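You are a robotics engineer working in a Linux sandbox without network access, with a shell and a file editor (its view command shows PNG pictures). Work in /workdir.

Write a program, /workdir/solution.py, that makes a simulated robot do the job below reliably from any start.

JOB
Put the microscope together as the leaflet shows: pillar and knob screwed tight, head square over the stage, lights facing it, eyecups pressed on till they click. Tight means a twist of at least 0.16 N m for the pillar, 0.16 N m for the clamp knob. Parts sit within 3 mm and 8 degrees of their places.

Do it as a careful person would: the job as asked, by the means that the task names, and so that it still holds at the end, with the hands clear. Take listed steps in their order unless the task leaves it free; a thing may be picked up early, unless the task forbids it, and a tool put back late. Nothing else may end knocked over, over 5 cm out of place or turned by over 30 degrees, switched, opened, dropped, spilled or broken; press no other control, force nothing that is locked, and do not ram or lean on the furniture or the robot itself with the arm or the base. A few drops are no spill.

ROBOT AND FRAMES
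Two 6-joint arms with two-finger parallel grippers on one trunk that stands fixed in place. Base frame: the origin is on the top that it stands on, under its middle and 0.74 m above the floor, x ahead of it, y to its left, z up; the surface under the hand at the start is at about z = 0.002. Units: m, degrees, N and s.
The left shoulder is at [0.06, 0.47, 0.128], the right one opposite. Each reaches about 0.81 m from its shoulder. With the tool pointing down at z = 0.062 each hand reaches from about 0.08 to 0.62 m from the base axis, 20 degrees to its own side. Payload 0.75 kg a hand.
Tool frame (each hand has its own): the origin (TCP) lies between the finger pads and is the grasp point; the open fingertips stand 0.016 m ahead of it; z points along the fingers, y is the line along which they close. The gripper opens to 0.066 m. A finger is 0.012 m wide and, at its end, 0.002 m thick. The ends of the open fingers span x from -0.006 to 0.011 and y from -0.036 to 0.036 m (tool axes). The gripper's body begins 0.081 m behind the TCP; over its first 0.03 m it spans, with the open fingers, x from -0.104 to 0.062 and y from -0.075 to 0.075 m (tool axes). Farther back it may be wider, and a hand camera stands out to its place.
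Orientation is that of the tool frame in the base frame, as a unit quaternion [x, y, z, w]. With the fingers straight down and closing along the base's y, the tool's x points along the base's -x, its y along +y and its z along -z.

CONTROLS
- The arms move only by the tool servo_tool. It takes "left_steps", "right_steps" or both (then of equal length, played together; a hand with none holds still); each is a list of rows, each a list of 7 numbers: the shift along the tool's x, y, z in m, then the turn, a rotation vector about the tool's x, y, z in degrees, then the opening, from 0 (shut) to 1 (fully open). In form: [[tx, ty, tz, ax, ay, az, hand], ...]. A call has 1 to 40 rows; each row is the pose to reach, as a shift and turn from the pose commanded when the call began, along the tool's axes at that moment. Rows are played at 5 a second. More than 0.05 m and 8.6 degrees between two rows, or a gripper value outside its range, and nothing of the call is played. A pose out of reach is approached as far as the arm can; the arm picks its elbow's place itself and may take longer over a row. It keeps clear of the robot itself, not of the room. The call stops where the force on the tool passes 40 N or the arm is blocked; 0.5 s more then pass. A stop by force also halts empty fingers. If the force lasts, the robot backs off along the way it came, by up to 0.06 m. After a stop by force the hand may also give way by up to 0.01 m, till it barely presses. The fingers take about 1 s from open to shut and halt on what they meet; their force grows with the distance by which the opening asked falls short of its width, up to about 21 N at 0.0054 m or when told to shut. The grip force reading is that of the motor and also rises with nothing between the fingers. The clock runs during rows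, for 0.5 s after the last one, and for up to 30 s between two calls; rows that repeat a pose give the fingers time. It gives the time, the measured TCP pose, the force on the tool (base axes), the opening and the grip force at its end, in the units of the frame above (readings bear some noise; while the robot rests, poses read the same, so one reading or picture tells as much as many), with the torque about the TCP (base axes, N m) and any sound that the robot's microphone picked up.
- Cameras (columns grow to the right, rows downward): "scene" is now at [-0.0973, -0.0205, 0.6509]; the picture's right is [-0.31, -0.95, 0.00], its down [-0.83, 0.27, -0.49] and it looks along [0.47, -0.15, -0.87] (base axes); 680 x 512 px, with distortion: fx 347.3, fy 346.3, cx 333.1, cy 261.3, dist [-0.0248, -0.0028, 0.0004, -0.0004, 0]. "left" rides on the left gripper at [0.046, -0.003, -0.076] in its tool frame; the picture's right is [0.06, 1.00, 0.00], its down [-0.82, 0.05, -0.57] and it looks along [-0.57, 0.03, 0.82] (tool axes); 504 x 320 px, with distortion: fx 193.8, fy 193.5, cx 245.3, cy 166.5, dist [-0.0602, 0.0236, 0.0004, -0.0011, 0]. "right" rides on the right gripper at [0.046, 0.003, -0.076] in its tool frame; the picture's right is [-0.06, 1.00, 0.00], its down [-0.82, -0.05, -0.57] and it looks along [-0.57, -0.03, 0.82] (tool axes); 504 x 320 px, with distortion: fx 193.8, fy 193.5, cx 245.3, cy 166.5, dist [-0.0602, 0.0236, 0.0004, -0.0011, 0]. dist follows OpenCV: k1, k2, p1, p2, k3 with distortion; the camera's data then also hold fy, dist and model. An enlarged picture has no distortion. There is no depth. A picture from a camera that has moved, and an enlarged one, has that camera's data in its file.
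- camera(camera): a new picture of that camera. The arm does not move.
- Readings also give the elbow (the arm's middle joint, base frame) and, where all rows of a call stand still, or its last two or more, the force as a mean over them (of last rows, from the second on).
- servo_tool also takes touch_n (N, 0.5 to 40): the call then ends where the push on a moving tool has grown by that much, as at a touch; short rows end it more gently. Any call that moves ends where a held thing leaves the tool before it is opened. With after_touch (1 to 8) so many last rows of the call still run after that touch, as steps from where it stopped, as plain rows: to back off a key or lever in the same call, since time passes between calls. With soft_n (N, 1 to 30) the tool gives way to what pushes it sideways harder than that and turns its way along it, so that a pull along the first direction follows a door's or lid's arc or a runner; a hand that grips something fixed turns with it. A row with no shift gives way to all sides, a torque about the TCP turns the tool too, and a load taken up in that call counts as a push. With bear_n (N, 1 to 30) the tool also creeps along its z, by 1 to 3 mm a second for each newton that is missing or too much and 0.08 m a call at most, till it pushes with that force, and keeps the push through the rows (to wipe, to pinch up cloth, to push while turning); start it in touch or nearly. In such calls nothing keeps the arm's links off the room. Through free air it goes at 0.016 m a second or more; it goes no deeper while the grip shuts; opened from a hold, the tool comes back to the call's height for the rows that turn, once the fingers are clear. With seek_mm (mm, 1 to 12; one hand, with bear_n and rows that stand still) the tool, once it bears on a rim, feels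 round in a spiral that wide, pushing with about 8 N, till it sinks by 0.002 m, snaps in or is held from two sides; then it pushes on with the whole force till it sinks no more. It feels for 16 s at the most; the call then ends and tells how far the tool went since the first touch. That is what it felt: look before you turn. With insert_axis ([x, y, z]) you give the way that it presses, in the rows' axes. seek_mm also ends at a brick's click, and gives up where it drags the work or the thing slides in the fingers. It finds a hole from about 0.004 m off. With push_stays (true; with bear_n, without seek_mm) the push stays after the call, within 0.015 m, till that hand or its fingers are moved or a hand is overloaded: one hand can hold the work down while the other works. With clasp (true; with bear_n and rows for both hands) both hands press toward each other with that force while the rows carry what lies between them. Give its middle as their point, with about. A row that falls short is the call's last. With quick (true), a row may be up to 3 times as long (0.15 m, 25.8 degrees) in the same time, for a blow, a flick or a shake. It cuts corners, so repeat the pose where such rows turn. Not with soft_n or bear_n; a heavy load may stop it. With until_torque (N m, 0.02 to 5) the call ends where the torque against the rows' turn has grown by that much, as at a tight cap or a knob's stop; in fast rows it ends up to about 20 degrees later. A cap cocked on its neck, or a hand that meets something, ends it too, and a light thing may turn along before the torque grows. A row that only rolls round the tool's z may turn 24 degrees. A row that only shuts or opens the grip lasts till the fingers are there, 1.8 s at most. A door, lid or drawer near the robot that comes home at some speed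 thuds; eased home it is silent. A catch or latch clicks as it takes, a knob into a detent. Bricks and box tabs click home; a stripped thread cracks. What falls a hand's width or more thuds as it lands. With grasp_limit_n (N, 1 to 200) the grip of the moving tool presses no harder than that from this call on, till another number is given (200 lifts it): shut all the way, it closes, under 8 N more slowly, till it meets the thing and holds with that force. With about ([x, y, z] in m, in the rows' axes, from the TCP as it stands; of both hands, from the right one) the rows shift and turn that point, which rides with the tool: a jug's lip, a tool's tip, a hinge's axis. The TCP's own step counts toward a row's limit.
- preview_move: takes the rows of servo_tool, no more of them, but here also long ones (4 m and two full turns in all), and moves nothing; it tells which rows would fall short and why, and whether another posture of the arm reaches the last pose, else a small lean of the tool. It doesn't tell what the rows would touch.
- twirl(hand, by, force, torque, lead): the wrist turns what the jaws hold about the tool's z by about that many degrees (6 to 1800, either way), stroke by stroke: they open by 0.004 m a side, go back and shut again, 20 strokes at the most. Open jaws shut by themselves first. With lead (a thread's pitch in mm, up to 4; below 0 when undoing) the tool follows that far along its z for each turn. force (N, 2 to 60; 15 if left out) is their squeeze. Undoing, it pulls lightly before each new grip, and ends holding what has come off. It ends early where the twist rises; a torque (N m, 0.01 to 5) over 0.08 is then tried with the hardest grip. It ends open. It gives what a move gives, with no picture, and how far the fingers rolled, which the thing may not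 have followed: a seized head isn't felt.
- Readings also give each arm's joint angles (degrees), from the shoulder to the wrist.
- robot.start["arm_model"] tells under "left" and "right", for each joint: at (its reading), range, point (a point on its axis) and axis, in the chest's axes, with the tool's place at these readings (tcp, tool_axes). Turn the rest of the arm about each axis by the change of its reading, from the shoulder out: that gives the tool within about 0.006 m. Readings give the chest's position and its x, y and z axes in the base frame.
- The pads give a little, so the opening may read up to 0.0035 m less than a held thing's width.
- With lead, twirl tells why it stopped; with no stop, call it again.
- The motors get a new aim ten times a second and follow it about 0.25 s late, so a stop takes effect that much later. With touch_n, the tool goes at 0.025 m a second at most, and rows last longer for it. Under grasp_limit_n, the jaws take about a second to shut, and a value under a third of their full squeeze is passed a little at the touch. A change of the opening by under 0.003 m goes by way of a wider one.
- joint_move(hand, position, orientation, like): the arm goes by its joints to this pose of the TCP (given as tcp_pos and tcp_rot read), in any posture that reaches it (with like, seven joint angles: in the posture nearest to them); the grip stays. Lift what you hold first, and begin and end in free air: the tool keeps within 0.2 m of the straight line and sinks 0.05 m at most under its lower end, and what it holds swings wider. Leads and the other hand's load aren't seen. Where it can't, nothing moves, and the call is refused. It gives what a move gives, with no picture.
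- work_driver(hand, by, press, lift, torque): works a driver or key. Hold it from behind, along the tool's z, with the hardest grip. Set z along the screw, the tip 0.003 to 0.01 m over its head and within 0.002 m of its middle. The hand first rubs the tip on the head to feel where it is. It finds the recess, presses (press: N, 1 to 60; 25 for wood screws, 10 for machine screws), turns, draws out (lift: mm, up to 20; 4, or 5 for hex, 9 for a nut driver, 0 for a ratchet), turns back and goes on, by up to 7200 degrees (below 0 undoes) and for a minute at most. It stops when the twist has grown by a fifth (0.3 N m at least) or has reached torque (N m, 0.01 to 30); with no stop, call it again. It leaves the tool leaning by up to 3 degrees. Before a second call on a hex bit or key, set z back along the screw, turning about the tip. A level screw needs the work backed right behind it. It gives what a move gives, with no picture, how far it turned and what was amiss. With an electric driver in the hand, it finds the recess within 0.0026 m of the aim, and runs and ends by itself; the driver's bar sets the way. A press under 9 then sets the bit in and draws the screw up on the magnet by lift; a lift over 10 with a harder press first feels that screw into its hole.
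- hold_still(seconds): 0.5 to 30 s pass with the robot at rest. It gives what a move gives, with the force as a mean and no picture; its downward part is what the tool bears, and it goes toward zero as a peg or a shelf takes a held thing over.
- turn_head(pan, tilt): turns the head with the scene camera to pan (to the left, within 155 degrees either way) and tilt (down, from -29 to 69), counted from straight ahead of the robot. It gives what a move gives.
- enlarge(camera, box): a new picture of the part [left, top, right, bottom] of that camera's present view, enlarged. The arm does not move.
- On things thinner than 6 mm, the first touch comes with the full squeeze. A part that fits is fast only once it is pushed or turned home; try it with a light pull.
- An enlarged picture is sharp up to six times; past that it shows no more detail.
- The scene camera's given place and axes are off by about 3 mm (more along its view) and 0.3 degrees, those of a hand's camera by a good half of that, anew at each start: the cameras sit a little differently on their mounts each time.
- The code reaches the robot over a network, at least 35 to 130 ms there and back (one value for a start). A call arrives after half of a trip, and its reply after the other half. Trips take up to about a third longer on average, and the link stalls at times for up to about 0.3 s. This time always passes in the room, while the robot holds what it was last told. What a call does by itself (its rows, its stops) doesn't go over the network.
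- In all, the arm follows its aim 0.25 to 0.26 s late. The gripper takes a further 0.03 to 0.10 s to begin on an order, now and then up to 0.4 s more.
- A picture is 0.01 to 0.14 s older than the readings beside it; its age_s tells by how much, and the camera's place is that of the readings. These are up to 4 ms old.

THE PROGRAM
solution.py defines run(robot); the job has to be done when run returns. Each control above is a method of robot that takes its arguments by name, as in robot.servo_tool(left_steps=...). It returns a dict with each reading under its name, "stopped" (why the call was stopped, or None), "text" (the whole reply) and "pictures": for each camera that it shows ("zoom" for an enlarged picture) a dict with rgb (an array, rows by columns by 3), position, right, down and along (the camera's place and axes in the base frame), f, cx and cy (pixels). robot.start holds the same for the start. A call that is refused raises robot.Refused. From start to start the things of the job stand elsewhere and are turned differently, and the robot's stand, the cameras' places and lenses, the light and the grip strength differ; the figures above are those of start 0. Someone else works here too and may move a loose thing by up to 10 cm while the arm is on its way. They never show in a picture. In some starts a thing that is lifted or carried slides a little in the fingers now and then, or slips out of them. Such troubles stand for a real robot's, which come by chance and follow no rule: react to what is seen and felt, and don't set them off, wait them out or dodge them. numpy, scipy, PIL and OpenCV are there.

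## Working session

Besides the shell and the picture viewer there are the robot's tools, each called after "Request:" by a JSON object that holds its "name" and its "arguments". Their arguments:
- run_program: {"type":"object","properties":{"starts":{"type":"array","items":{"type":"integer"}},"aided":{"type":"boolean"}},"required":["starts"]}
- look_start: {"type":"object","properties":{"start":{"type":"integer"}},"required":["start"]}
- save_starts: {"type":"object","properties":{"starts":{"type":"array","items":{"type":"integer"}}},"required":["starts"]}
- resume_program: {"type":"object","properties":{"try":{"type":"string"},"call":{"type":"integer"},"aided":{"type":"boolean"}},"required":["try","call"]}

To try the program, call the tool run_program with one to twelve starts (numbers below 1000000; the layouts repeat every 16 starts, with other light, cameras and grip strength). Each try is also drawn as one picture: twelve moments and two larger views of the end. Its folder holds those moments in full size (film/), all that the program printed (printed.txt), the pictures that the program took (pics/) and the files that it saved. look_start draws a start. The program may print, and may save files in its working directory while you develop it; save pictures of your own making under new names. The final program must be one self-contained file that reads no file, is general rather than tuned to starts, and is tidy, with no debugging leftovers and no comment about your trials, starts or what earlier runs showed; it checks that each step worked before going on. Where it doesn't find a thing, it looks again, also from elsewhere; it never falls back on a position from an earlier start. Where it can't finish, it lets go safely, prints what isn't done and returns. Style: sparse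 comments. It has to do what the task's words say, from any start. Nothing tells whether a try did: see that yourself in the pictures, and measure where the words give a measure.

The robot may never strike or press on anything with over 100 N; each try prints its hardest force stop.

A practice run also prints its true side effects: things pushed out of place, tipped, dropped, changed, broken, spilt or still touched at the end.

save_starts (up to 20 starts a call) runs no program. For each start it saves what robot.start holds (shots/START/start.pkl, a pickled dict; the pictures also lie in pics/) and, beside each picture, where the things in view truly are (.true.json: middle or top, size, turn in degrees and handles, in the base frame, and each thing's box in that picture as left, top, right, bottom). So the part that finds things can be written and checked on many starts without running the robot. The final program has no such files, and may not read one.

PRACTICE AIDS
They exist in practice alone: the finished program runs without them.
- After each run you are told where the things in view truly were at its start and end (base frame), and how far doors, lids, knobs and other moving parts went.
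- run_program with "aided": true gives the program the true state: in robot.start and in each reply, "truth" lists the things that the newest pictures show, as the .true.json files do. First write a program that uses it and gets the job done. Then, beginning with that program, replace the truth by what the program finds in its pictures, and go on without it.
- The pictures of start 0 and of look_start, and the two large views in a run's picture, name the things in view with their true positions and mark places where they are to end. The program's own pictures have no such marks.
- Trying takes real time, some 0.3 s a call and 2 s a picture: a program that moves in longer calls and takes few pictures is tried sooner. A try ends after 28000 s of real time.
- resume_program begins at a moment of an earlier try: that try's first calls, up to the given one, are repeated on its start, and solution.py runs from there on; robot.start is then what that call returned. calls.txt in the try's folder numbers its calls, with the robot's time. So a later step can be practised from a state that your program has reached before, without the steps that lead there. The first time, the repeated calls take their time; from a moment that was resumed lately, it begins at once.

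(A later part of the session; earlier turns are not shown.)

```bash
cd /workdir; grep -v "glide\|roll" runs/020_start2/log.txt | cut -c1-260 | head -150
```

```text
[15 5s] survey missing [] cpu 25
[15 5s] ==== STEP plate
[15 5s] plan plate at [255.2  78.1   5. ] cost 2.64 direct True right lean 7.5 depth 3.0 open 66 q [ 68.   50.   50.9   6.6  74.3 127.2] -> [ 56.4   1.5 127.    7.9  47.  124.3] end [ 219.3 -191.    22.7] 
[18 36s] calibrate right [ 0.9 -0.1  0.1 -1.9 -2.  -3. ] [-0.2 -0.1 -1. ] eye [ 45.2   2.2 -72.3] 
[24 42s]   look r hand [-0.9  1.3  0.1] [ 0.  -0.4  0.2] | plate q=0.97 [-0.3 -0.2  0.2] [ 0.1 -0.2  2.6]
[27 44s]   look r hand [ 0.   0.2 -0.4] [-0.  -0.1  0.2] | plate q=0.97 [-0.  -0.1  0.2] [-0.2  0.3  1.6]
[36 55s] pick plate width 58.4 of 59.6 
[42 60s]   look r hand [-1.1  0.1 -0.8] [-0.6  0.5 -0.2] | plate q=0.93 [ 0.1 -0.1 -0.2] [-0.2 -1.2 -0.1] | base q=0.77 [-0.4  0.1  0. ] [0.  0.  0.1]
[46 62s]   look r hand [ 0.3  0.2 -0.3] [-0.2  0.1 -0. ] | plate q=0.85 [-0.  -0.  -0.1] [-0.1  0.1 -0. ] | base q=0.80 [ 0.1 -0.   0.1] [ 0.   0.  -0.1]
[46 62s]   before lower: in hand [-1.1 -0.1 19.2] [ 8.8 -0.3]
[47 62s]       truth plate est-true [ 2.2  0.2 -1.5] true [0.218, -0.19, 0.036] yaw -24.0 (est -73.0) tilt 1 (est 0.2) [0.032, 0.041]
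[47 62s]       truth base est-true [ 2.1  0.2 -1.9] true [0.252, -0.19, 0.019] yaw -88.0 (est -88.1) tilt 0 (est 0.0) [0.002, 0.035]
[51 68s]     > servo_tool {'bear_n': 5} F [-2.98, -1.55, 6.08] Tq [0.0, -0.05, -0.04] w 0.0584 | 
[51 68s] lower -1.0 
[57 72s]   look r hand [ 0.3  0.4 -0.1] [-0.2  0.   0.2] | plate q=0.90 [ 0.8  0.1 -0.9] [ 0.8 -0.9  0.1] | base q=0.85 [-0.3  0.1  0. ] [-0.   0.   0.1]
[58 72s]       truth plate est-true [ 1.6  0.3 -2. ] true [0.217, -0.191, 0.025] yaw -23.0 (est -72.9) tilt 0 (est 0.8) [0.021, 0.029]
[58 72s]       truth base est-true [ 1.8  0.3 -1.9] true [0.252, -0.19, 0.019] yaw -88.0 (est -88.0) tilt 0 (est 0.1) [0.002, 0.035]
[58 72s] fasten ('plate', array([-0.2, -0.2, -1.9]), array([0.8, 0. ])) 
[58 72s] ==== STEP light
[63 79s]   look r hand [ 0.5 -0.3  1.2] [ 0.2 -0.1  0.1] | light q=0.89 [ 1.7  0.5 -2.7] [ 0.7  1.9 -0. ]
[64 79s]       truth light est-true [ 3.1  1.1 -1.2] true [0.39, 0.076, 0.009] yaw 50.0 (est 52.8) tilt 72 (est 71.6) [-0.017, 0.036]
[64 79s] inspect None 
[64 79s] plan light at [393.1  77.1   7.8] cost 6.33 direct False left lean -90.0 depth 7.0 open 32 q [ -58.1   43.3   65.    17.9   78.2 -112.8] -> [-67.   13.9 115.8 -12.8  34.4  33.4] end [200.4  95.1   7. ] cpu 12
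[68 98s] calibrate left [-0.1 -0.6 -0.  -1.2  0.2  0.6] [-0.3  0.8  0. ] eye [ 44.9  -2.8 -74.2] 
[75 106s]   look l hand [ 4.1  3.  -6.4] [ 0.1  0.7 -0.1] | light q=0.93 [-0.2 -0.2  0.4] [-0.5 -1.1 -0. ]
[78 108s]   look l hand [ 0.6  0.7 -0.8] [0.1 0.2 0.1] | light q=0.94 [ 0.1 -0.   0.2] [0.1 0.3 0. ]
[82 114s] pick light width 14.5 of 15.6 
[89 122s]   look l hand [ 2.2  4.5 -0.6] [-0.3 -0.2  0.2] | light q=0.89 [0.1 0.1 0.3] [-0.7  0.2 -0.3]
[93 125s]   look l hand [-1.2  0.9 -0.3] [-0.1  0.1 -0. ] | light q=0.86 [-0.2  0.1 -0. ] [-0.6  0.3  0.1]
[93 125s]   before lower: in hand [26.2  0.2  8. ] [-88.7   0.2]
[94 125s]       truth light est-true [ 2.2  0.7 -2.1] true [0.198, 0.059, 0.021] yaw -81.0 (est -86.0) tilt 72 (est 72.5) [-0.006, 0.048]
[94 125s]       truth base est-true [ 1.8  0.3 -1.9] true [0.252, -0.19, 0.019] yaw -88.0 (est -88.0) tilt 0 (est 0.1) [0.002, 0.035]
[97 130s]     > servo_tool {'bear_n': 2} F [0.42, -0.12, 4.13] Tq [0.19, 0.04, -0.04] w 0.0145 | 
[98 132s]     > servo_tool {'bear_n': 2} F [1.34, -1.27, 4.55] Tq [-0.04, -0.01, 0.08] w 0.0145 | 
[98 132s] lower -2.7 
[104 135s]   look l hand [-1.4  0.1  0.7] [-0.2  0.  -0. ] | light q=0.94 [-1.2  1.9  0.1] [0.2 0.8 0.5]
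[105 135s]       truth light est-true [ 2.2  0.4 -2. ] true [0.196, 0.06, 0.009] yaw -90.0 (est -90.2) tilt 72 (est 71.6) [-0.017, 0.036]
[105 135s] set_down None cpu 3
[105 135s] ==== STEP light
[105 135s] plan light at [198.2  60.4   7. ] cost 2.12 direct True right lean 45.0 depth 7.0 open 32 q [ 71.5  31.9  88.3  16.3  36.7 -24. ] -> [ 71.1  38.1  77.6 -12.  108.6 -16. ] end [ 216.9 -136.8   24. ] 
[112 147s]   look r hand [ 0.1 -0.8 -1.1] [ 0.3 -0.5 -0.1] | light q=0.90 [-0.5 -0.2  1.3] [-0.4 -0.3 -0.2]
[116 150s]   look r hand [ 0.3 -0.7  0.1] [ 0.1 -0.  -0. ] | light q=0.89 [-0.3 -0.1  0.5] [ 0.  -0.3  0.1]
[120 156s] pick light width 14.4 of 15.6 
[125 161s]   look r hand [ 0.2 -1.1  0.6] [ 0.3  0.6 -0.1] | light q=0.81 [-1.7 -0.2  0.1] [ 0.1 -0.8  0.3] | base q=0.85 [-0.2 -0.4  0. ] [-0.   0.  -0.2]
[129 164s]   look r hand [ 0.3 -1.6 -0. ] [-0.2  0.2 -0.1] | light q=0.81 [ 0.1 -0.1 -0.1] [0.  0.1 0.1] | base q=0.83 [-0.4 -0.   0. ] [-0.   0.   0.1]
[129 164s]   before lower: in hand [-14.3  -0.3  25.9] [45.3  0.4]
[130 164s]       truth light est-true [ 1.6  0.4 -0.4] true [0.216, -0.147, 0.074] yaw -88.0 (est -88.4) tilt 1 (est 0.5) [0.039, 0.109]
[130 164s]       truth base est-true [ 1.3 -0.  -1.8] true [0.252, -0.19, 0.019] yaw -88.0 (est -88.1) tilt 0 (est 0.1) [0.002, 0.035]
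[133 169s]     > servo_tool {'bear_n': 5} F [0.83, 1.9, 6.56] Tq [-0.01, 0.05, 0.02] w 0.0144 | 
[133 169s] lower 7.8 
[139 172s]   look r hand [ 0.6 -1.2  0.7] [-0.  -0.1  0.1] | light q=0.81 [-0.1  0.1  0.2] [-0.  -0.1 -0.1] | base q=0.84 [0.3 0.2 0. ] [-0.   0.  -0.1]
[143 175s]   look r hand [ 0.5 -1.5  0.1] [-0.   0.1  0. ] | light q=0.80 [-0.   0.  -0.1] [-0.1 -0.1  0. ] | base q=0.80 [-0.1 -0.2  0. ] [ 0.   0.  -0.1]
[143 175s]   before lower: in hand [-14.4  -0.2  26. ] [45.5  0.3]
[144 175s]       truth light est-true [ 1.7 -0.1 -0.5] true [0.217, -0.148, 0.076] yaw -88.0 (est -88.3) tilt 0 (est 0.3) [0.041, 0.111]
[144 175s]       truth base est-true [ 1.5 -0.1 -1.7] true [0.252, -0.19, 0.019] yaw -88.0 (est -88.4) tilt 0 (est 0.1) [0.002, 0.035]
[150 183s]     > servo_tool {'bear_n': 5} F [0.26, 2.43, 5.14] Tq [-0.01, 0.1, 0.05] w 0.0144 | 
[151 184s]     > servo_tool {'bear_n': 5} F [0.55, 3.77, 7.71] Tq [0.06, 0.04, 0.04] w 0.0144 | 
[151 184s] lower -0.6 
[157 188s]   look r hand [ 1.  -1.1  0.9] [0.1 0.1 0. ] | light q=0.89 [1.4 0.5 0.1] [-0.2 -0.1  0.3] | base q=0.90 [0.2 0.1 0. ] [0.  0.  0.1]
[158 188s]       truth light est-true [ 2.4  0.2 -1.3] true [0.215, -0.146, 0.057] yaw -88.0 (est -88.0) tilt 0 (est 0.5) [0.022, 0.092]
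[158 188s]       truth base est-true [ 1.7  0.1 -1.7] true [0.252, -0.19, 0.019] yaw -88.0 (est -88.3) tilt 0 (est 0.2) [0.002, 0.035]
[158 188s] fasten ('light', array([ 0. , -0.2, -0.6]), array([0.4, 0.3])) 
[158 188s] ==== STEP light
[162 192s]   look r hand [-0.8 -1.7  0.7] [-0.   0.   0.1] | light q=0.90 [-1.1  0.5  1.4] [ 0.   2.8 -0.8]
[163 192s]       truth light est-true [ 2.4  1.4 -0.6] true [0.49, 0.093, 0.009] yaw -2.0 (est -2.2) tilt 90 (est 90.0) [-0.002, 0.019]
[163 192s] inspect None 
[163 192s] plan light at [492.4  94.4   8.4] cost 6.56 direct False left lean -75.0 depth 4.5 open 32 q [ -39.    44.7   62.   -11.5   65.6 -122.8] -> [-69.1  29.2  89.6  -4.6  72.5 -29.3] end [178.4  87.8   9.2] cpu 7
[172 211s]   look l hand [-1.7 -2.7  1.8] [-0.1  0.3 -0.1] | light q=0.80 [-0.2 -0.9 -0.6] [ 0.3 -0.3  0.3]
[177 215s]   look l hand [ 1.   1.3 -0.2] [0.  0.3 0.2] | light q=0.83 [ 0.1  0.  -0.1] [0.2 0.7 0. ]
[183 223s] pick light width 14.7 of 15.6 
[190 231s]   look l hand [-0.3  0.7 -0.6] [ 0.1  0.1 -0. ] | light q=0.94 [0.6 0.3 1.1] [ 0.  -1.2  0.3]
[190 231s]   before lower: in hand [22.   0.3 17.7] [-73.9  -0.3]
[191 231s]       truth light est-true [ 3.6  0.7 -1.2] true [0.195, 0.06, 0.032] yaw -128.0 (est -127.7) tilt 88 (est 85.8) [0.021, 0.044]
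[191 231s]       truth base est-true [ 1.7  0.1 -1.7] true [0.252, -0.19, 0.019] yaw -88.0 (est -88.3) tilt 0 (est 0.2) [0.002, 0.035]
[194 237s]     > servo_tool {'bear_n': 2} F [-0.7, 2.68, 3.98] Tq [-0.13, -0.04, 0.04] w 0.0147 | 
[194 237s] lower -1.2 
[200 241s]   look l hand [-0.4 -0.5  0.4] [-0.1  0.1  0. ] | light q=0.97 [ 0.3 -2.4  0.8] [-3.4  5.9  0.2]
[201 241s]       truth light est-true [ 2.7  0.6 -1.3] true [0.196, 0.057, 0.01] yaw -128.0 (est -128.0) tilt 90 (est 89.8) [0.001, 0.018]
[201 241s] set_down None 
[201 241s] ==== STEP light
[201 241s] plan light at [198.7  57.6   8.7] cost 4.23 direct True right lean 52.5 depth 2.5 open 32 q [ 61.   42.9  72.2  43.8  66.9 -95.3] -> [ 33.1  24.  107.2  28.4  98.   28.3] end [ 220.2 -245.    24.2] cpu 6
[210 261s]   look r hand [ 1.6 -1.1 -2.1] [-0.5  0.4 -0.2] | light q=0.87 [ 0.1 -0.1  0.4] [ 0.4  0.1 -0.2]
[214 264s]   look r hand [ 0.5 -0.7 -0.6] [-0.3  0.3 -0.1] | light q=0.87 [-0.1 -0.   0.3] [-0.1  0.1 -0. ]
[218 269s] pick light width 14.4 of 15.6 
[225 279s]   look r hand [-0.9 -1.3 -0.4] [ 0.2 -0.1  0.3] | light q=0.90 [-1.  -0.   0.8] [ 0.1 -0.1 -0.4] | base q=0.61 [0.1 0.2 0. ] [0.  0.  0.2]
[229 282s]   look r hand [ 0.2 -0.7  0.3] [-0.   0.  -0.1] | light q=0.89 [0.2 0.  0.1] [ 0.1  0.3 -0.2] | base q=0.58 [-0.2  0.2  0. ] [-0.  0.  0.]
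[229 282s]   before lower: in hand [-21.2  -0.   30.8] [51.9 -0.3]
[230 282s]       truth light est-true [ 2.5  0.1 -1.4] true [0.217, -0.238, 0.075] yaw 92.0 (est 92.2) tilt 0 (est 0.6) [0.04, 0.109]
[230 282s]       truth base est-true [ 1.6  0.4 -1.6] true [0.252, -0.19, 0.019] yaw -88.0 (est -88.1) tilt 0 (est 0.2) [0.002, 0.035]
[234 288s]     > servo_tool {'bear_n': 5} F [4.4, 0.91, 6.67] Tq [-0.05, 0.03, 0.04] w 0.0144 | 
[234 288s] lower 7.0 
[240 291s]   look r hand [-0.2 -0.5  0.6] [-0.1 -0.1  0. ] | light q=0.90 [-0.2  0.  -0.1] [ 0.1 -0.4 -0.1] | base q=0.61 [ 0.2 -0.1  0. ] [0. 0. 0.]
[244 294s]   look r hand [-0.3  0.1  0.7] [ 0.  0. -0.] | light q=0.86 [0.2 0.1 0.1] [ 0.   0.3 -0.2] | base q=0.58 [-0.2  0.1  0. ] [ 0.  0. -0.]
[244 294s]   before lower: in hand [-21.3   0.1  30.8] [52.  -0.4]
[245 294s]       truth light est-true [ 2.2  0.5 -1. ] true [0.217, -0.237, 0.075] yaw 92.0 (est 92.4) tilt 1 (est 0.7) [0.04, 0.11]
[245 294s]       truth base est-true [ 1.6  0.5 -1.5] true [0.252, -0.19, 0.019] yaw -88.0 (est -88.1) tilt 0 (est 0.2) [0.002, 0.035]
[249 300s]     > servo_tool {'bear_n': 5} F [0.7, 0.28, 4.39] Tq [-0.11, 0.0, 0.0] w 0.0144 | 
[250 302s]     > servo_tool {'bear_n': 5} F [1.4, 0.65, 7.22] Tq [-0.08, 0.0, 0.01] w 0.0144 | 
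[250 302s] lower -1.5 
[256 306s]   look r hand [ 0.2 -0.7  0.4] [-0.1  0.1 -0. ] | light q=0.93 [ 0.8 -0.2  0.7] [-0.2 -0.2  0.8] | base q=0.78 [-0.1 -0.1  0. ] [-0.   0.  -0.1]
[257 306s]       truth light est-true [ 2.3  0.7 -1.2] true [0.218, -0.237, 0.057] yaw 92.0 (est 92.4) tilt 0 (est 0.6) [0.022, 0.092]
[257 306s]       truth base est-true [ 1.5  0.4 -1.5] true [0.252, -0.19, 0.019] yaw -88.0 (est -88.2) tilt 0 (est 0.2) [0.002, 0.035]
[257 306s] fasten ('light', array([-0.1, -0.1, -0.8]), array([0.4, 0.6])) 
[257 306s] ==== STEP pillar
[257 306s] plan pillar at [349.8 141.4  74.9] cost 3.19 direct False left lean -7.5 depth 13.0 open 46 q [-51.9  16.4  96.2   7.7  62.3 -42.4] -> [-69.   24.4  83.4  -4.1  68.1  52.1] end [220.  20.   2.] cpu 5
[264 319s]   look l hand [-0.  -0.2  0.9] [0.3 0.3 0.2] | pillar q=0.94 [ 0.9 -0.6 -0.2] [-0. -0. -5.]
[267 322s]   look l hand [-0.4  0.3 -1.3] [-0.1 -0.2 -0.1] | pillar q=0.91 [-0.6 -0.1  0.2] [-0.1  0.2  6.3]
[272 328s] pick pillar width 29.1 of 30.0 
[279 335s]   look l hand [1.  1.3 1.7] [-0.3  0.4 -0. ] | pillar q=0.95 [-0.7 -0.7 -0.8] [ 0.7 -0.2 -0.2]
[279 335s]   before lower: in hand [ 9.9 -0.7 84.1] [-7.3  0.7]
[280 335s]       truth pillar est-true [2.  0.8 1.1] true [0.219, 0.021, 0.097] yaw -36.0 (est -119.7) tilt 1 (est 1.1) [0.023, 0.172]
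[280 335s]       truth base est-true [ 1.5  0.4 -1.5] true [0.252, -0.19, 0.019] yaw -88.0 (est -88.2) tilt 0 (est 0.2) [0.002, 0.035]
[286 344s]     > servo_tool {'bear_n': 2} F [0.14, 0.92, 1.67] Tq [-0.17, 0.02, 0.04] w 0.0288 | 
[286 344s] lower 1.7 
[292 348s]   look l hand [-1.6  0.8  0.9] [ 0.3 -0.1  0.1] | pillar q=0.93 [-3.   2.9 -1.1] [0.3 0.5 9.9]
[293 348s]       truth pillar est-true [1.7 0.  0.6] true [0.215, 0.02, 0.076] yaw -37.0 (est -110.3) tilt 0 (est 0.3) [0.002, 0.15]
[293 348s] set_down None 
[293 348s] ==== STEP pillar
[293 348s] plan pillar at [216.7  20.   76.6] cost 0.40 direct True right lean 0.0 depth 13.0 open 46 q [70.9 33.9 66.1  2.8 81.4  4.8] -> [ 46.3   7.8 102.5   2.8  71.3  18. ] end [ 315.4 -187.6   25. ] 
[301 362s]   look r hand [-1.3 -0.5  1.6] [ 0.8 -0.2 -0.1] | pillar q=0.90 [ 0.3  0.5 -0.2] [  0.2  -0.3 -15.7]
[304 365s]   look r hand [-0.4 -1.1  0.5] [ 0.1  0.  -0. ] | pillar q=0.91 [-0.1 -0.1 -0.2] [-0.1  0.2 -8.9]
[309 371s] pick pillar width 29.1 of 30.0 
[315 380s]   look r hand [ 1.1 -0.6 -1.3] [-0.5  0.3  0. ] | pillar q=0.84 [-0.9 -0.4 -0.8] [0.1 0.  0. ] | base q=0.77 [0.4 0.1 0. ] [-0.  -0.  -0.1]
[319 382s]   look r hand [ 1.1 -0.5 -0.3] [-0.   0.1 -0. ] | pillar q=0.81 [-0.1  0.   0. ] [-0. -0.  0.] | base q=0.78 [ 0.1 -0.   0. ] [ 0.  -0.  -0.1]
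[319 382s]   before lower: in hand [-0.1 -0.4 85.7] [-0.1  0.1]
[320 382s]       truth pillar est-true [ 2.7 -0.3 -0.4] true [0.313, -0.189, 0.116] yaw 118.0 (est -160.0) tilt 1 (est 0.4) [0.042, 0.19]
[320 382s]       truth base est-true [ 2.   0.5 -1.5] true [0.252, -0.19, 0.019] yaw -88.0 (est -88.4) tilt 0 (est 0.2) [0.002, 0.035]
[324 390s]     > servo_tool {'bear_n': 3} F [-0.91, 0.36, 4.22] Tq [-0.2, -0.01, -0.04] w 0.0291 | 
[325 391s]     > servo_tool {'bear_n': 3} F [-1.37, 0.82, 2.35] Tq [-0.04, -0.09, -0.05] w 0.0291 | 
[325 391s] lower 4.9 
[326 400s]     > servo_tool {'until_torque': 0.1} F [-0.7, 1.3, -1.5] Tq [0.15, -0.26, 0.12] w 0.0291 | 
[328 402s] catches True 
[334 414s]     > servo_tool {'until_torque': 0.1} F [-0.1, -1.6, 0.7] Tq [0.05, 0.0, 0.11] w 0.0295 | 
[339 427s]     > servo_tool {'until_torque': 0.1} F [1.7, 0.4, -0.7] Tq [0.1, -0.02, 0.09] w 0.0291 | 
[344 437s]     > servo_tool {'until_torque': 0.1} F [0.2, -0.9, -0.7] Tq [0.05, 0.0, -0.2] w 0.0294 | stopped in row 7 (right hand): the torque grew by the amount asked; the commanded pose is now the measured one
[348 446s]     > servo_tool {'until_torque': 0.25} F [-1.0, -1.3, 0.5] Tq [0.06, -0.09, -0.33] w 0.0288 | stopped in row 10 (right hand): the torque grew by the amount asked; the commanded pose is now the measured one
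[349 447s] screw True 
[355 452s]   look r hand [ 0.5 -0.6  1.1] [0.1 0.4 0.4] | pillar q=0.91 [-0.  -0.1 -0.5] [-0.1  0.2 -0.7] | base q=0.92 [ 0.2 -0.9  0. ] [-0.  -0.  -0.5]
[356 452s]       truth pillar est-true [ 2.4 -0.4 -1.5] true [0.314, -0.189, 0.098] yaw 117.0 (est -89.6) tilt 0 (est 0.3) [0.024, 0.172]
[356 452s]       truth base est-true [ 2.2  0.6 -1.5] true [0.252, -0.191, 0.019] yaw -89.0 (est -88.9) tilt 0 (est 0.2) [0.002, 0.035]
[356 452s] fasten ('pillar', array([-0. , -0.1, -0.5]), array([0.2, 0. ])) 
[356 452s] ==== STEP bracket
[356 452s] plan bracket at [ 299.3 -470.1   23.2] cost 1.15 direct True right lean 7.5 depth 10.0 open 48 q [   4.3  -19.4  150.1   -2.1   43.9 -151.7] -> [45.7  6.  96.5  7.8 84.7 47.3] end [ 219.4 -191.1  120. ] 
[362 458s]   look r hand [-0.6 -0.  -1.1] [0.1 0.1 0. ] | bracket q=0.94 [-1.   0.3  0. ] [ 0.   0.2 -0.1]
[365 461s]   look r hand [ 0.7 -0.8 -0.1] [-0.1  0.   0.1] | bracket q=0.95 [ 0.  0. -0.] [-0.   0.1 -0. ]
[368 466s] pick bracket width 31.4 of 31.6 
[375 475s]   look r hand [-0.6  0.4  0.3] [ 0.2 -0.5 -0.1] | bracket q=0.87 [-1.3  0.4  0.5] [ 0.1 -0.2  0.6] | base q=0.79 [ 0.2 -0.1  0. ] [0.  0.  0.1]
[379 478s]   look r hand [-0.4 -0.6  0.1] [-0.1  0.   0.1] | bracket q=0.86 [ 0.  -0.1 -0.1] [0.2 0.1 0.1] | base q=0.78 [ 0. -0.  0.] [0. 0. 0.]
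[379 478s]   before lower: in hand [69.1  0.4 44.6] [7.5 0.4]
[380 478s]       truth bracket est-true [ 2.3  0.7 -1. ] true [0.258, -0.191, 0.202] yaw -89.0 (est -89.2) tilt 0 (est 0.3) [0.179, 0.224]
```

View /workdir/runs/020_start2/film.png

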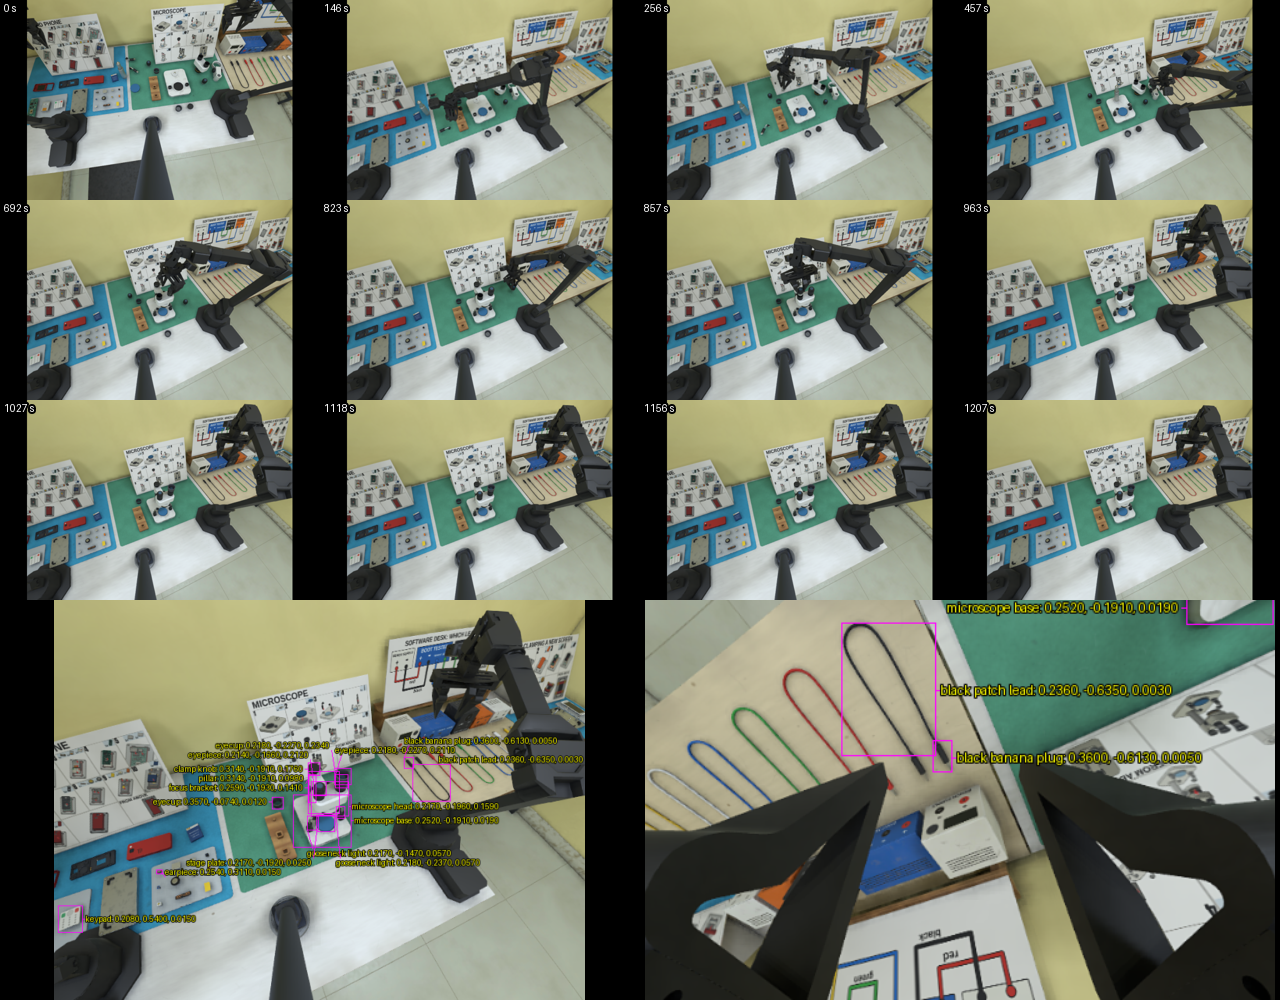

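```bash
cd /workdir; grep -v "glide\|roll\|truth base" runs/020_start2/log.txt | cut -c1-230 | sed -n '140,330p' | grep -v "File\|\^\^"
```

```text
[385 488s]     > servo_tool {'bear_n': 5} F [0.7, 1.46, -0.13] Tq [-0.1, -0.06, -0.01] w 0.0314 | 
[386 489s]     > servo_tool {'bear_n': 5} F [0.57, 1.51, -0.08] Tq [-0.07, -0.03, 0.0] w 0.0314 | 
[387 491s]     > servo_tool {'bear_n': 5} F [0.55, 1.26, 6.36] Tq [-0.21, -0.23, -0.07] w 0.0314 | 
[388 492s]     > servo_tool {'bear_n': 5} F [-0.03, 1.13, 4.14] Tq [-0.13, -0.18, -0.01] w 0.0314 | 
[388 492s] lower 0.9 
[394 496s]   look r hand [ 0.2 -0.9 -0.3] [-0.1  0.1  0.1] | bracket q=0.92 [ 1.   0.2 -1.2] [ 0.3 -0.2  0.2] | base q=0.71 [ 0.1 -0.   0. ] [ 0. -0.  0.]
[395 496s]       truth bracket est-true [ 2.1 -0.3 -0.8] true [0.259, -0.191, 0.141] yaw -88.0 (est -88.2) tilt 1 (est 0.5) [0.117, 0.165]
[395 496s] fasten ('bracket', array([ 1.2, -0. , -0.3]), array([0.6, 0.6])) 
[395 496s] ==== STEP knob
[395 496s] plan knob at [  80.5 -232.7   12.5] cost 0.60 direct True right lean 0.0 depth 10.0 open 49 q [ 82.8  -7.6 141.3   3.2  48.    4.3] -> [45.8  4.9 91.3  2.7 86.1 18.2] end [ 316.9 -189.2  164.4] 
[400 503s]   look r hand [-0.4 -0.5  0.4] [ 0.   0.5 -0.2] | knob q=0.92 [-0.2 -0.4 -0.5] [-0.6  0.3 -2.1]
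[403 506s]   look r hand [ 0.  -1.2 -0.2] [-0.   0.1  0.1] | knob q=0.94 [ 0.1 -0.1 -0.2] [-0.   0.1  2.6]
[408 513s] pick knob width 32.3 of 33.2 
[415 522s]   look r hand [ 1.8 -0.5 -1.4] [-0.2  0.1  0.1] | knob q=0.91 [-1.1 -0.2  0.3] [ 0.1 -0.6  0. ] | base q=0.80 [-0.   0.1  0. ] [ 0. -0. -0.]
[419 524s]   look r hand [ 0.4 -0.3 -0. ] [-0.1  0.1  0.1] | knob q=0.94 [-0.  -0.1  0.1] [ 0.2  0.2 -0. ] | base q=0.77 [-0.2 -0.1  0. ] [ 0. -0.  0.]
[419 524s]   before lower: in hand [-1.9 -0.3 22.4] [0.7 0.3]
[420 524s]       truth knob est-true [ 3.  -0.1 -1.7] true [0.316, -0.189, 0.193] yaw -103.0 (est -160.5) tilt 0 (est 0.3) [0.181, 0.205]
[423 531s]     > servo_tool {'bear_n': 3} F [-1.62, 0.39, 4.87] Tq [-0.12, -0.06, -0.13] w 0.0323 | 
[423 531s] lower 7.6 
[424 538s]     > servo_tool {'until_torque': 0.1} F [-0.3, 0.8, 2.4] Tq [-0.08, 0.22, 0.1] w 0.0323 | 
[426 540s] catches True 
[432 553s]     > servo_tool {'until_torque': 0.1} F [4.3, 3.2, 0.3] Tq [-0.03, -0.01, 0.13] w 0.033 | 
[437 565s]     > servo_tool {'until_torque': 0.1} F [-0.6, -1.5, -0.8] Tq [-0.11, 0.11, 0.11] w 0.0327 | 
[442 577s]     > servo_tool {'until_torque': 0.1} F [2.5, 2.8, 0.4] Tq [-0.03, 0.07, 0.1] w 0.0329 | 
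[447 589s]     > servo_tool {'until_torque': 0.1} F [0.8, -2.6, 0.4] Tq [-0.05, 0.18, 0.1] w 0.0327 | 
[454 602s]     > servo_tool {'until_torque': 0.1} F [0.8, -0.6, -0.3] Tq [-0.06, 0.08, 0.08] w 0.0327 | 
[461 615s]     > servo_tool {'until_torque': 0.1} F [-1.0, 0.7, 1.9] Tq [0.0, -0.07, -0.19] w 0.0332 | stopped in row 14 (right hand): the torque grew by the amount asked; the commanded pose is now the measured one
[465 624s]     > servo_tool {'until_torque': 0.25} F [1.3, 1.1, -0.7] Tq [-0.05, 0.02, 0.06] w 0.0322 | stopped in row 8 (right hand): the torque grew by the amount asked; the commanded pose is now the measured one
[466 625s] screw True 
[472 629s]   look r hand [ 0.8 -0.3  0.1] [0.  0.1 0.1] | knob q=0.83 [-0.  -0.1  0.8] [ 0.1  1.  -2.7] | base q=0.83 [ 0.1 -0.4  0. ] [-0.  -0.  -0.4]
[473 629s]       truth knob est-true [ 2.6  0.7 -1.3] true [0.314, -0.191, 0.176] yaw -80.0 (est -91.9) tilt 0 (est 1.0) [0.164, 0.188]
[473 629s] fasten ('knob', array([-0. , -0.1,  0.8]), array([1., 0.])) 
[473 629s] ==== STEP head
[473 629s] plan head at [ 332.8 -359.6   52.8] cost 0.78 direct True right lean 0.0 depth 6.5 open 66 q [ 20.5  -4.  124.7   2.7  61.    3.6] -> [ 58.6  -7.3 106.6   2.2  81.9 -29. ] end [ 219.7 -192.6  107.4] 
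[479 639s]   look r hand [-2.4 -0.2 -0.8] [ 0.1 -0.1 -0. ] | head q=0.94 [-0.5 -0.1 -0.2] [-0.1  0.1 -0. ]
[482 641s]   look r hand [ 0.1 -0.6 -0.6] [ 0.1 -0.2 -0. ] | head q=0.92 [ 0.  -0.1 -0.1] [-0.   0.1  0. ]
[485 646s] pick head width 54.7 of 55.0 
[491 654s]   look r hand [ 1.  -2.5  0.6] [ 0.2  0.2 -0.2] | head q=0.82 [-0.3 -0.2  0. ] [-0.   0.1 -0.1] | bracket q=0.65 [-0.5 -0.   0.4] [-0.  -0.3 -0.3] | base q=0.72 [ 0.4 -0.1  0. ] [-0.  0. -0.]
[495 657s]   look r hand [ 0.3 -1.  -0.6] [0.  0.1 0. ] | head q=0.81 [-0.1 -0.  -0. ] [ 0.  -0.1  0. ] | bracket q=0.70 [ 0.  -0.2  0.1] [-0.1 -0.1  0. ] | base q=0.71 [ 0.1 -0.   0. ] [-0. -0. -0.]
[495 657s]   before lower: in hand [ 0.3 -0.3 74.6] [-0.2 -0. ]
[496 657s]       truth head est-true [ 2.7 -0.1  0.7] true [0.217, -0.194, 0.207] yaw 91.0 (est 90.7) tilt 1 (est 0.5) [0.155, 0.259]
[499 663s]     > servo_tool {'bear_n': 5} F [1.66, 2.93, -2.42] Tq [-0.01, 0.05, -0.07] w 0.0547 | 
[500 665s]     > servo_tool {'bear_n': 5} F [0.54, 1.88, -2.64] Tq [-0.06, -0.02, -0.05] w 0.0547 | 
[501 666s]     > servo_tool {'bear_n': 5} F [0.32, 1.41, -2.34] Tq [-0.06, 0.0, -0.09] w 0.0547 | 
[502 668s]     > servo_tool {'bear_n': 5} F [-0.92, 0.7, 2.53] Tq [-0.33, -0.19, -0.14] w 0.0547 | 
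[503 670s]     > servo_tool {'bear_n': 5} F [-0.28, 0.92, 2.9] Tq [-0.04, -0.19, -0.07] w 0.0547 | 
[503 670s] lower 2.3 
[509 674s]   look r hand [-0.  -1.3 -0.2] [ 0.1 -0.   0. ] | head q=0.66 [ 1.7  0.8 -0.3] [ 0.4 -0.3 -0.8] | base q=0.66 [-0.3 -0.   0. ] [ 0.  -0.   0.1]
[509 674s] RECOVER Trouble('the head does not sit right') 
    return self.fasten(arm, seat)
    r = f(self, *a, **k)
    raise Trouble(f'the {seat.kind} does not sit right')

[510 677s]     > hold_still {'seconds': 0.5} F [0.02, -0.3, -2.63] Tq [0.09, 0.02, 0.02] w 0.0661 | 
[514 682s]     > hold_still {'seconds': 0.5} F [-1.51, -2.65, -2.43] Tq [0.03, -0.08, 0.03] w 0.0661 | 
[525 687s] review missing [] 
[525 687s] ==== STEP head
[525 687s] plan head at [ 219.5 -194.6  159.5] cost 1.43 direct True right lean 7.5 depth 6.5 open 66 q [ 56.  -11.6 111.5   6.   75.5 146.8] -> [ 55.9 -10.9 110.8   6.5  76.  147.2] end [ 219.8 -192.2  108. ] 
[530 692s]   look r hand [ 1.1  0.7 -0.7] [-0.5  0.1  0.1] | head q=0.92 [ 0.1  0.2 -0. ] [ 0.1 -0.   0. ]
[533 696s]   look r hand [ 0.3  0.3 -0.1] [-0.2  0.1 -0. ] | head q=0.91 [-0.1  0.2 -0. ] [0.1 0.1 0. ]
[536 701s] pick head width 54.9 of 55.0 cpu 3
[542 706s]   look r hand [0.5 0.4 0.7] [-0.1  0.1 -0. ] | head q=0.80 [ 0.1 -0.1  0.4] [-0.1  0.2  0. ] | bracket q=0.63 [ 2.4 -0.3  0.9] [0.1 0.4 1.5] | base q=0.71 [ 0.  -0.1  0. ] [ 0.  -0.   0.1]
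[546 709s]   look r hand [ 0.6 -0.2 -0.2] [-0.1  0.1  0. ] | head q=0.80 [ 0.2 -0.   0. ] [-0.   0.1  0.1] | bracket q=0.70 [ 0.3 -0.2 -0. ] [-0.3 -0.   0.2] | base q=0.70 [0.1 0.1 0. ] [-0.  -0.  -0.1]
[546 709s]   before lower: in hand [-8.9 -0.2 74.3] [ 7.4 -0.1]
[547 709s]       truth head est-true [2.5 1.2 0.7] true [0.217, -0.197, 0.206] yaw 93.0 (est 92.8) tilt 1 (est 0.6) [0.154, 0.258]
[551 715s]     > servo_tool {'bear_n': 5} F [1.16, 3.7, -2.41] Tq [-0.05, 0.11, -0.1] w 0.0549 | 
[552 717s]     > servo_tool {'bear_n': 5} F [0.41, 2.53, -2.4] Tq [-0.06, 0.12, -0.04] w 0.0549 | 
[553 719s]     > servo_tool {'bear_n': 5} F [0.15, 2.0, -2.84] Tq [-0.09, 0.12, -0.06] w 0.0549 | 
[554 720s]     > servo_tool {'bear_n': 5} F [-0.86, 0.72, -1.42] Tq [-0.22, 0.03, -0.12] w 0.0549 | 
[555 722s]     > servo_tool {'bear_n': 5} F [-1.75, 0.15, 3.32] Tq [-0.25, -0.03, -0.05] w 0.0549 | 
[555 722s] lower 1.4 
[561 726s]   look r hand [ 0.5 -0.  -0.3] [ 0. -0. -0.] | head q=0.92 [ 0.5  0.8 -0.1] [ 0.4 -0.9 -0.5] | base q=0.65 [-0.2 -0.   0. ] [0. 0. 0.]
[562 726s]       truth head est-true [2.6 1.6 0.6] true [0.217, -0.198, 0.159] yaw 93.0 (est 92.5) tilt 1 (est 0.9) [0.107, 0.211]
[562 726s] fasten ('head', array([1.4, 1.1, 1.3]), array([ 0.9, -0.4])) 
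[562 726s] ==== STEP eyepiece
[562 726s] plan eyepiece at [ 228.4 -361.2   20.5] cost 0.67 direct True right lean 7.5 depth 6.0 open 45 q [ 28.3 -10.1 141.2   4.9  58.7  14.8] -> [ 52.   -9.7 100.3   6.2  96.5  38.2] end [ 220.4 -227.5  194.3] 
[568 736s]   look r hand [-0.3 -1.8  0.6] [-0.  -0.1 -0.4] | eyepiece q=0.95 [ 0.4 -0.2 -0.3] [-0.1 -0.9 -3.1]
[571 738s]   look r hand [-0.5 -0.2 -0.7] [-0.   0.1 -0.1] | eyepiece q=0.95 [ 0.4 -0.2 -0.1] [-0.3 -0.5  3.8]
[575 745s] pick eyepiece width 28.7 of 29.4 
[580 750s]   look r hand [-1.1  0.3 -0.5] [ 0.1 -0.4  0.3] | eyepiece q=0.95 [ 1.  -0.1 -1.4] [-0.3  0.7 -0.1] | head q=0.89 [-0.  -0.1  0.1] [0.2 0.  0. ] | base q=0.61 [-0.2 -0.3  0. ] [-0.   0.   0.1]
[584 753s]   look r hand [-0.5 -0.9 -0. ] [ 0.1 -0.   0.2] | eyepiece q=0.97 [ 0.1 -0.  -0.1] [0.  0.1 0. ] | head q=0.86 [-0.1 -0.1 -0.4] [-0.   0.1 -0. ] | base q=0.57 [0.2 0.1 0. ] [0. 0. 0.]
[584 753s]   before lower: in hand [-1.6 -0.1 35.5] [ 6.7 -0.3]
[585 753s]       truth eyepiece est-true [2.9 0.3 0.8] true [0.217, -0.228, 0.239] yaw 127.0 (est 18.1) tilt 1 (est 1.0) [0.219, 0.259]
[589 761s]     > servo_tool {'bear_n': 5} F [3.39, 4.88, 2.01] Tq [-0.08, 0.05, -0.06] w 0.0287 | 
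[590 762s]     > servo_tool {'bear_n': 5} F [2.22, 3.13, 4.29] Tq [-0.2, 0.04, -0.09] w 0.0287 | 
[591 764s]     > servo_tool {'bear_n': 5} F [1.59, 2.42, 7.1] Tq [-0.11, 0.0, -0.08] w 0.0287 | 
[591 764s] lower -0.0 
[597 768s]   look r hand [-0.2 -0.7 -0. ] [0.  0.  0.1] | eyepiece q=0.51 [ 0.   1.2 -0. ] [1.2 1.1 0.2] | base q=0.67 [0.1 0.2 0. ] [0. 0. 0.]
[598 768s]       truth eyepiece est-true [1.7 1.9 0.5] true [0.218, -0.23, 0.211] yaw 127.0 (est 18.0) tilt 1 (est 0.2) [0.191, 0.231]
[598 768s] fasten ('eyepiece', array([-0.4,  0.5, -0.1]), array([1., 0.])) 
[598 768s] ==== STEP eyepiece
[598 768s] plan eyepiece at [417.5 -29.9  20.6] cost 1.66 direct True right lean 15.0 depth 6.0 open 45 q [  50.9   38.5   69.8   -1.4   60.1 -158.7] -> [52.1 -5.7 97.2 17.  88.3 97.2] end [ 217.3 -165.7  194.3] 
[604 780s]   look r hand [ 1.   0.1 -1.2] [-0.1  0.2  0.2] | eyepiece q=0.99 [ 0.8  0.  -0.1] [ 0.3 -1.5 -0.8]
[607 782s]   look r hand [ 1.4 -0.   0. ] [ 0.   0.1 -0. ] | eyepiece q=0.98 [0. 0. 0.] [-0.2 -0.1  1.3]
[612 788s] pick eyepiece width 28.1 of 29.4 
[619 802s]   look r hand [-0.2 -0.4  0.1] [-0.3  0.2  0. ] | eyepiece q=0.97 [-0.3 -0.  -0.8] [-0.  -0.3 -0. ] | head q=0.64 [ 0.7  0.1 -0.3] [ 0.1 -0.2  0.1] | base q=0.67 [-0.2 -0.1  0. ] [ 0.   0.  -0.1]
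[623 805s]   look r hand [-0.2  0.2 -1.3] [-0.1  0.   0.1] | eyepiece q=0.96 [-0.1 -0.2  0.1] [ 0.1 -0.   0. ] | head q=0.62 [ 0.4  0.2 -0.1] [-0.1 -0.2  0.2] | base q=0.65 [0.  0.1 0. ] [ 0.   0.  -0.1]
[623 805s] RECOVER Trouble('the eyepiece sits badly in the fingers') 
    self.insert(arm, seat, raised(move.end, -2 * MM))
    self.hover(arm, host, local, seat.entry + 0.008)
    raise Trouble(f'the {part.kind} sits badly in the fingers')

[624 809s]     > hold_still {'seconds': 0.5} F [0.92, 1.19, 0.05] Tq [-0.02, -0.04, -0.1] w 0.0281 | 
[627 814s]     > hold_still {'seconds': 0.5} F [-1.35, -2.66, -2.65] Tq [0.01, -0.05, 0.05] w 0.0281 | 
[638 818s] review missing [] 
[638 818s] ==== STEP eyepiece
[638 818s] aside eyepiece at [ 264.9 -558.   288. ] right lean 15.0 depth 6.0 open 45  -> [  3.1   3.  128.1  -0.2  65.3  -6.9] end [ 300. -460.    2.] 
[643 822s]   look r hand [-0.2 -1.5 -0.1] [-0.1  0.4  0.2] | eyepiece q=0.98 [-0.8 -0.1  0.3] [ 0.2 -0.7  0.1]
[643 822s]   before lower: in hand [-3.  -0.3 31.4] [15.1  0.3]
[644 822s]       truth eyepiece est-true [ 1.6 -0.8 -2. ] true [0.298, -0.461, 0.043] yaw -139.0 (est 15.1) tilt 1 (est 0.3) [0.023, 0.063]
[647 828s]     > servo_tool {'bear_n': 2} F [0.57, -0.54, 4.19] Tq [0.02, 0.06, 0.04] w 0.0281 | 
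[647 828s] lower -2.1 
[653 832s]   look r hand [-0.  -0.2  0.9] [ 0.1 -0.2  0. ] | eyepiece q=0.98 [ 0.1 -0.6 -0. ] [-0.6 -0.1  5.7]
[654 832s]       truth eyepiece est-true [ 1.7 -0.2 -2.6] true [0.299, -0.458, 0.022] yaw -139.0 (est 20.9) tilt 0 (est 0.9) [0.002, 0.042]
[654 832s] set_down None 
[654 832s] ==== STEP eyepiece
[654 832s] plan eyepiece at [ 300.7 -458.2   19.4] cost 0.71 direct True right lean 7.5 depth 6.0 open 45 q [ -0.8  -3.2 134.    5.7  57.7  24.9] -> [57.7 -1.4 91.3  7.9 95.4 58.9] end [ 217.6 -165.9  193.7] 
[659 836s]   look r hand [-0.5  0.4 -0.2] [-0.2  0.1 -0.2] | eyepiece q=0.96 [ 0.1  0.  -0. ] [ 0.1 -0.1 -1.2]
[662 838s]   look r hand [-0.1 -0.2 -0.3] [-0.   0.1 -0.1] | eyepiece q=0.96 [0.  0.1 0.1] [-0.1 -0.1  2.3]
[666 843s] pick eyepiece width 28.4 of 29.4 
[672 851s]   look r hand [-1.1 -0.7  0.2] [ 0.3 -0.3 -0.1] | eyepiece q=0.95 [ 1.4 -0.2 -1.6] [-0.1  1.  -0. ] | head q=0.84 [ 0.3 -0.   0.1] [0.  0.1 0.3] | base q=0.60 [-0.1 -0.1  0. ] [0. 0. 0.]
[676 854s]   look r hand [-0.3 -0.5 -0.5] [-0.1 -0.   0.1] | eyepiece q=0.97 [0. 0. 0.] [-0.  0.  0.] | head q=0.95 [ 0.3  0.1 -0. ] [0.  0.2 0.2] | base q=0.57 [-0.1  0.1 -0. ] [-0.  0. -0.]
[676 854s]   before lower: in hand [-1.9 -0.2 34.6] [ 6.6 -0.1]
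[677 854s]       truth eyepiece est-true [2.7 0.9 0.1] true [0.215, -0.169, 0.237] yaw -113.0 (est 3.2) tilt 1 (est 0.8) [0.217, 0.257]
[680 861s]     > servo_tool {'bear_n': 5} F [2.36, 3.33, 1.8] Tq [-0.04, 0.06, -0.02] w 0.0284 | 
[681 862s]     > servo_tool {'bear_n': 5} F [2.11, 2.74, 4.59] Tq [-0.01, -0.05, -0.03] w 0.0284 | 
[682 864s]     > servo_tool {'bear_n': 5} F [1.45, 2.62, 7.21] Tq [-0.15, -0.04, -0.02] w 0.0284 | 
[682 864s] lower 0.4 
[688 868s]   look r hand [-0.2 -0.4  0. ] [-0.1  0.   0.1] | eyepiece q=0.96 [-0.6  1.  -0.4] [ 1.2 -0.   1.4] | base q=0.68 [ 0.1 -0.1 -0. ] [ 0.  0. -0.]
[689 868s]       truth eyepiece est-true [2.7 1.  0.4] true [0.214, -0.168, 0.211] yaw -113.0 (est 3.9) tilt 1 (est 0.8) [0.191, 0.232]
[689 868s] fasten ('eyepiece', array([ 0.2,  0.4, -0.1]), array([0.6, 0. ])) 
[689 868s] ==== STEP eyecup
[689 868s] plan eyecup at [  80.1 -163.    10.3] cost 0.73 direct True right lean -7.5 depth 8.0 open 54 q [ 85.1  -0.1 133.5   1.   40.8  13.5] -> [ 52.3 -17.9 104.8   5.6  88.3 -22.5] end [ 220.  -229.3  226.4] 
[694 875s]   look r hand [ 0.3 -2.4 -0.4] [ 0.2  0.4 -0.2] | eyecup q=0.96 [-0.2 -0.  -0.2] [-0.2  0.3 -8.6]
[697 878s]   look r hand [-0.2 -0.8 -0.3] [ 0.1 -0.1  0.1] | eyecup q=0.89 [0. 0. 0.] [ 0.1 -0.1 -2.8]
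[701 883s] pick eyecup width 34.2 of 38.0 
[706 889s]   look r hand [-0.6 -1.1 -0. ] [ 0.  -0.   0.1] | eyecup q=0.59 [-1.  -0.1 -0.6] [-0.1  0.3  0. ] | eyepiece q=0.92 [ 0.  -0.2 -0.1] [-0.1 -0.4 -0. ] | base q=0.82 [-0.1 -0.3  0. ] [-0.  -0.   0.1]
[710 893s]   look r hand [ 0.4 -1.  -0.7] [ 0.1 -0.1  0. ] | eyecup q=0.63 [-0.1  0.   0. ] [-0.   0.1 -0. ] | eyepiece q=0.87 [ 0.2 -0.1 -0.1] [-0.1 -0.3 -0. ] | base q=0.81 [ 0.2 -0.   0. ] [ 0.  -0.   0.1]
[710 893s]   before lower: in hand [ 0.8 -0.1 21. ] [-8.  -0.1]
[711 893s]       truth eyecup est-true [ 2.9  1.2 -0.1] true [0.216, -0.232, 0.248] yaw 35.0 (est 78.4) tilt 1 (est 0.6) [0.238, 0.257]
[716 901s]     > servo_tool {'bear_n': 5} F [-1.9, -0.14, 7.23] Tq [-0.13, -0.02, -0.08] w 0.0341 | heard: snap
[717 903s]     > servo_tool {'bear_n': 5} F [-2.27, -0.41, 7.33] Tq [0.04, -0.06, -0.07] w 0.0341 | 
[717 903s] lower 0.6 
[718 904s]     > servo_tool {'bear_n': 10} F [-2.19, -0.47, 11.51] Tq [-0.16, 0.0, -0.08] w 0.0341 | 
[719 906s]     > servo_tool {'bear_n': 15} F [-2.8, -0.82, 15.82] Tq [-0.05, -0.04, -0.09] w 0.033 | 
[720 908s]     > servo_tool {'bear_n': 20} F [-3.56, -1.58, 20.02] Tq [-0.11, -0.03, -0.11] w 0.032 | 
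[721 909s]     > servo_tool {'bear_n': 25} F [-4.56, -2.33, 26.27] Tq [-0.08, -0.05, -0.06] w 0.0318 | 
[721 909s] click False 
[727 913s]   look r hand [ 0.2 -0.8  0.5] [ 0.1 -0.   0. ] | eyecup q=0.57 [-1.8 -5.5  4.1] [-2.   1.2 -0.9] | base q=0.83 [-0.1  0.1 -0. ] [0. 0. 0.]
[727 913s] RECOVER Trouble('the eyecup is not fast yet') 
    return self.fasten(arm, seat)
    r = f(self, *a, **k)
    raise Trouble(f'the {seat.kind} is not fast yet')

[728 917s]     > hold_still {'seconds': 0.5} F [-2.32, -2.06, -2.56] Tq [0.09, 0.0, -0.02] w 0.0537 | 
[732 921s]     > hold_still {'seconds': 0.5} F [-2.58, -2.38, -3.61] Tq [0.05, -0.03, 0.02] w 0.0537 | 
[743 925s] review missing [] 
[743 925s] ==== STEP eyecup
[749 931s]   look r hand [-0.3 -0.1 -0. ] [-0.1 -0.2 -0. ] | eyecup q=0.71 [-0.2 -0.   0.3] [ 0.  -0.2 -0. ]
[752 935s]   look r hand [-0.1 -0.7 -0.4] [-0.  -0.1  0. ] | eyecup q=0.65 [ 0.1 -0.  -0. ] [-0.1  0.1  0. ]
[756 942s] pick eyecup width 34.5 of 38.0 cpu 5
[757 943s]     > servo_tool {'bear_n': 10} F [1.33, 1.63, 10.24] Tq [-0.11, 0.09, 0.02] w 0.0342 | 
[758 945s]     > servo_tool {'bear_n': 15} F [0.91, 0.34, 14.52] Tq [-0.09, 0.02, 0.01] w 0.0338 | 
[759 946s]     > servo_tool {'bear_n': 20} F [0.56, -0.57, 19.15] Tq [-0.37, -0.04, -0.04] w 0.0325 | 
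[760 948s]     > servo_tool {'bear_n': 25} F [-0.75, -1.29, 23.07] Tq [-0.28, -0.09, -0.02] w 0.0311 | 
[760 948s] click False 
[766 952s] RECOVER Lost('the eyecup is not where it was') 
    self.look(arm, {part: doubt(2, 3), self.base: BASE_DOUBT}, corners(part))
    q = _look(self, arm, subjects, *a, **k)
    raise Lost(min(scores, key=scores.get))

[767 956s]     > hold_still {'seconds': 0.5} F [-0.98, -2.98, -2.59] Tq [0.01, -0.07, 0.07] w 0.0541 | 
[771 961s]     > hold_still {'seconds': 0.5} F [-1.21, -3.63, -4.02] Tq [0.01, -0.06, 0.02] w 0.0541 | 
[782 963s] review missing [] 
```

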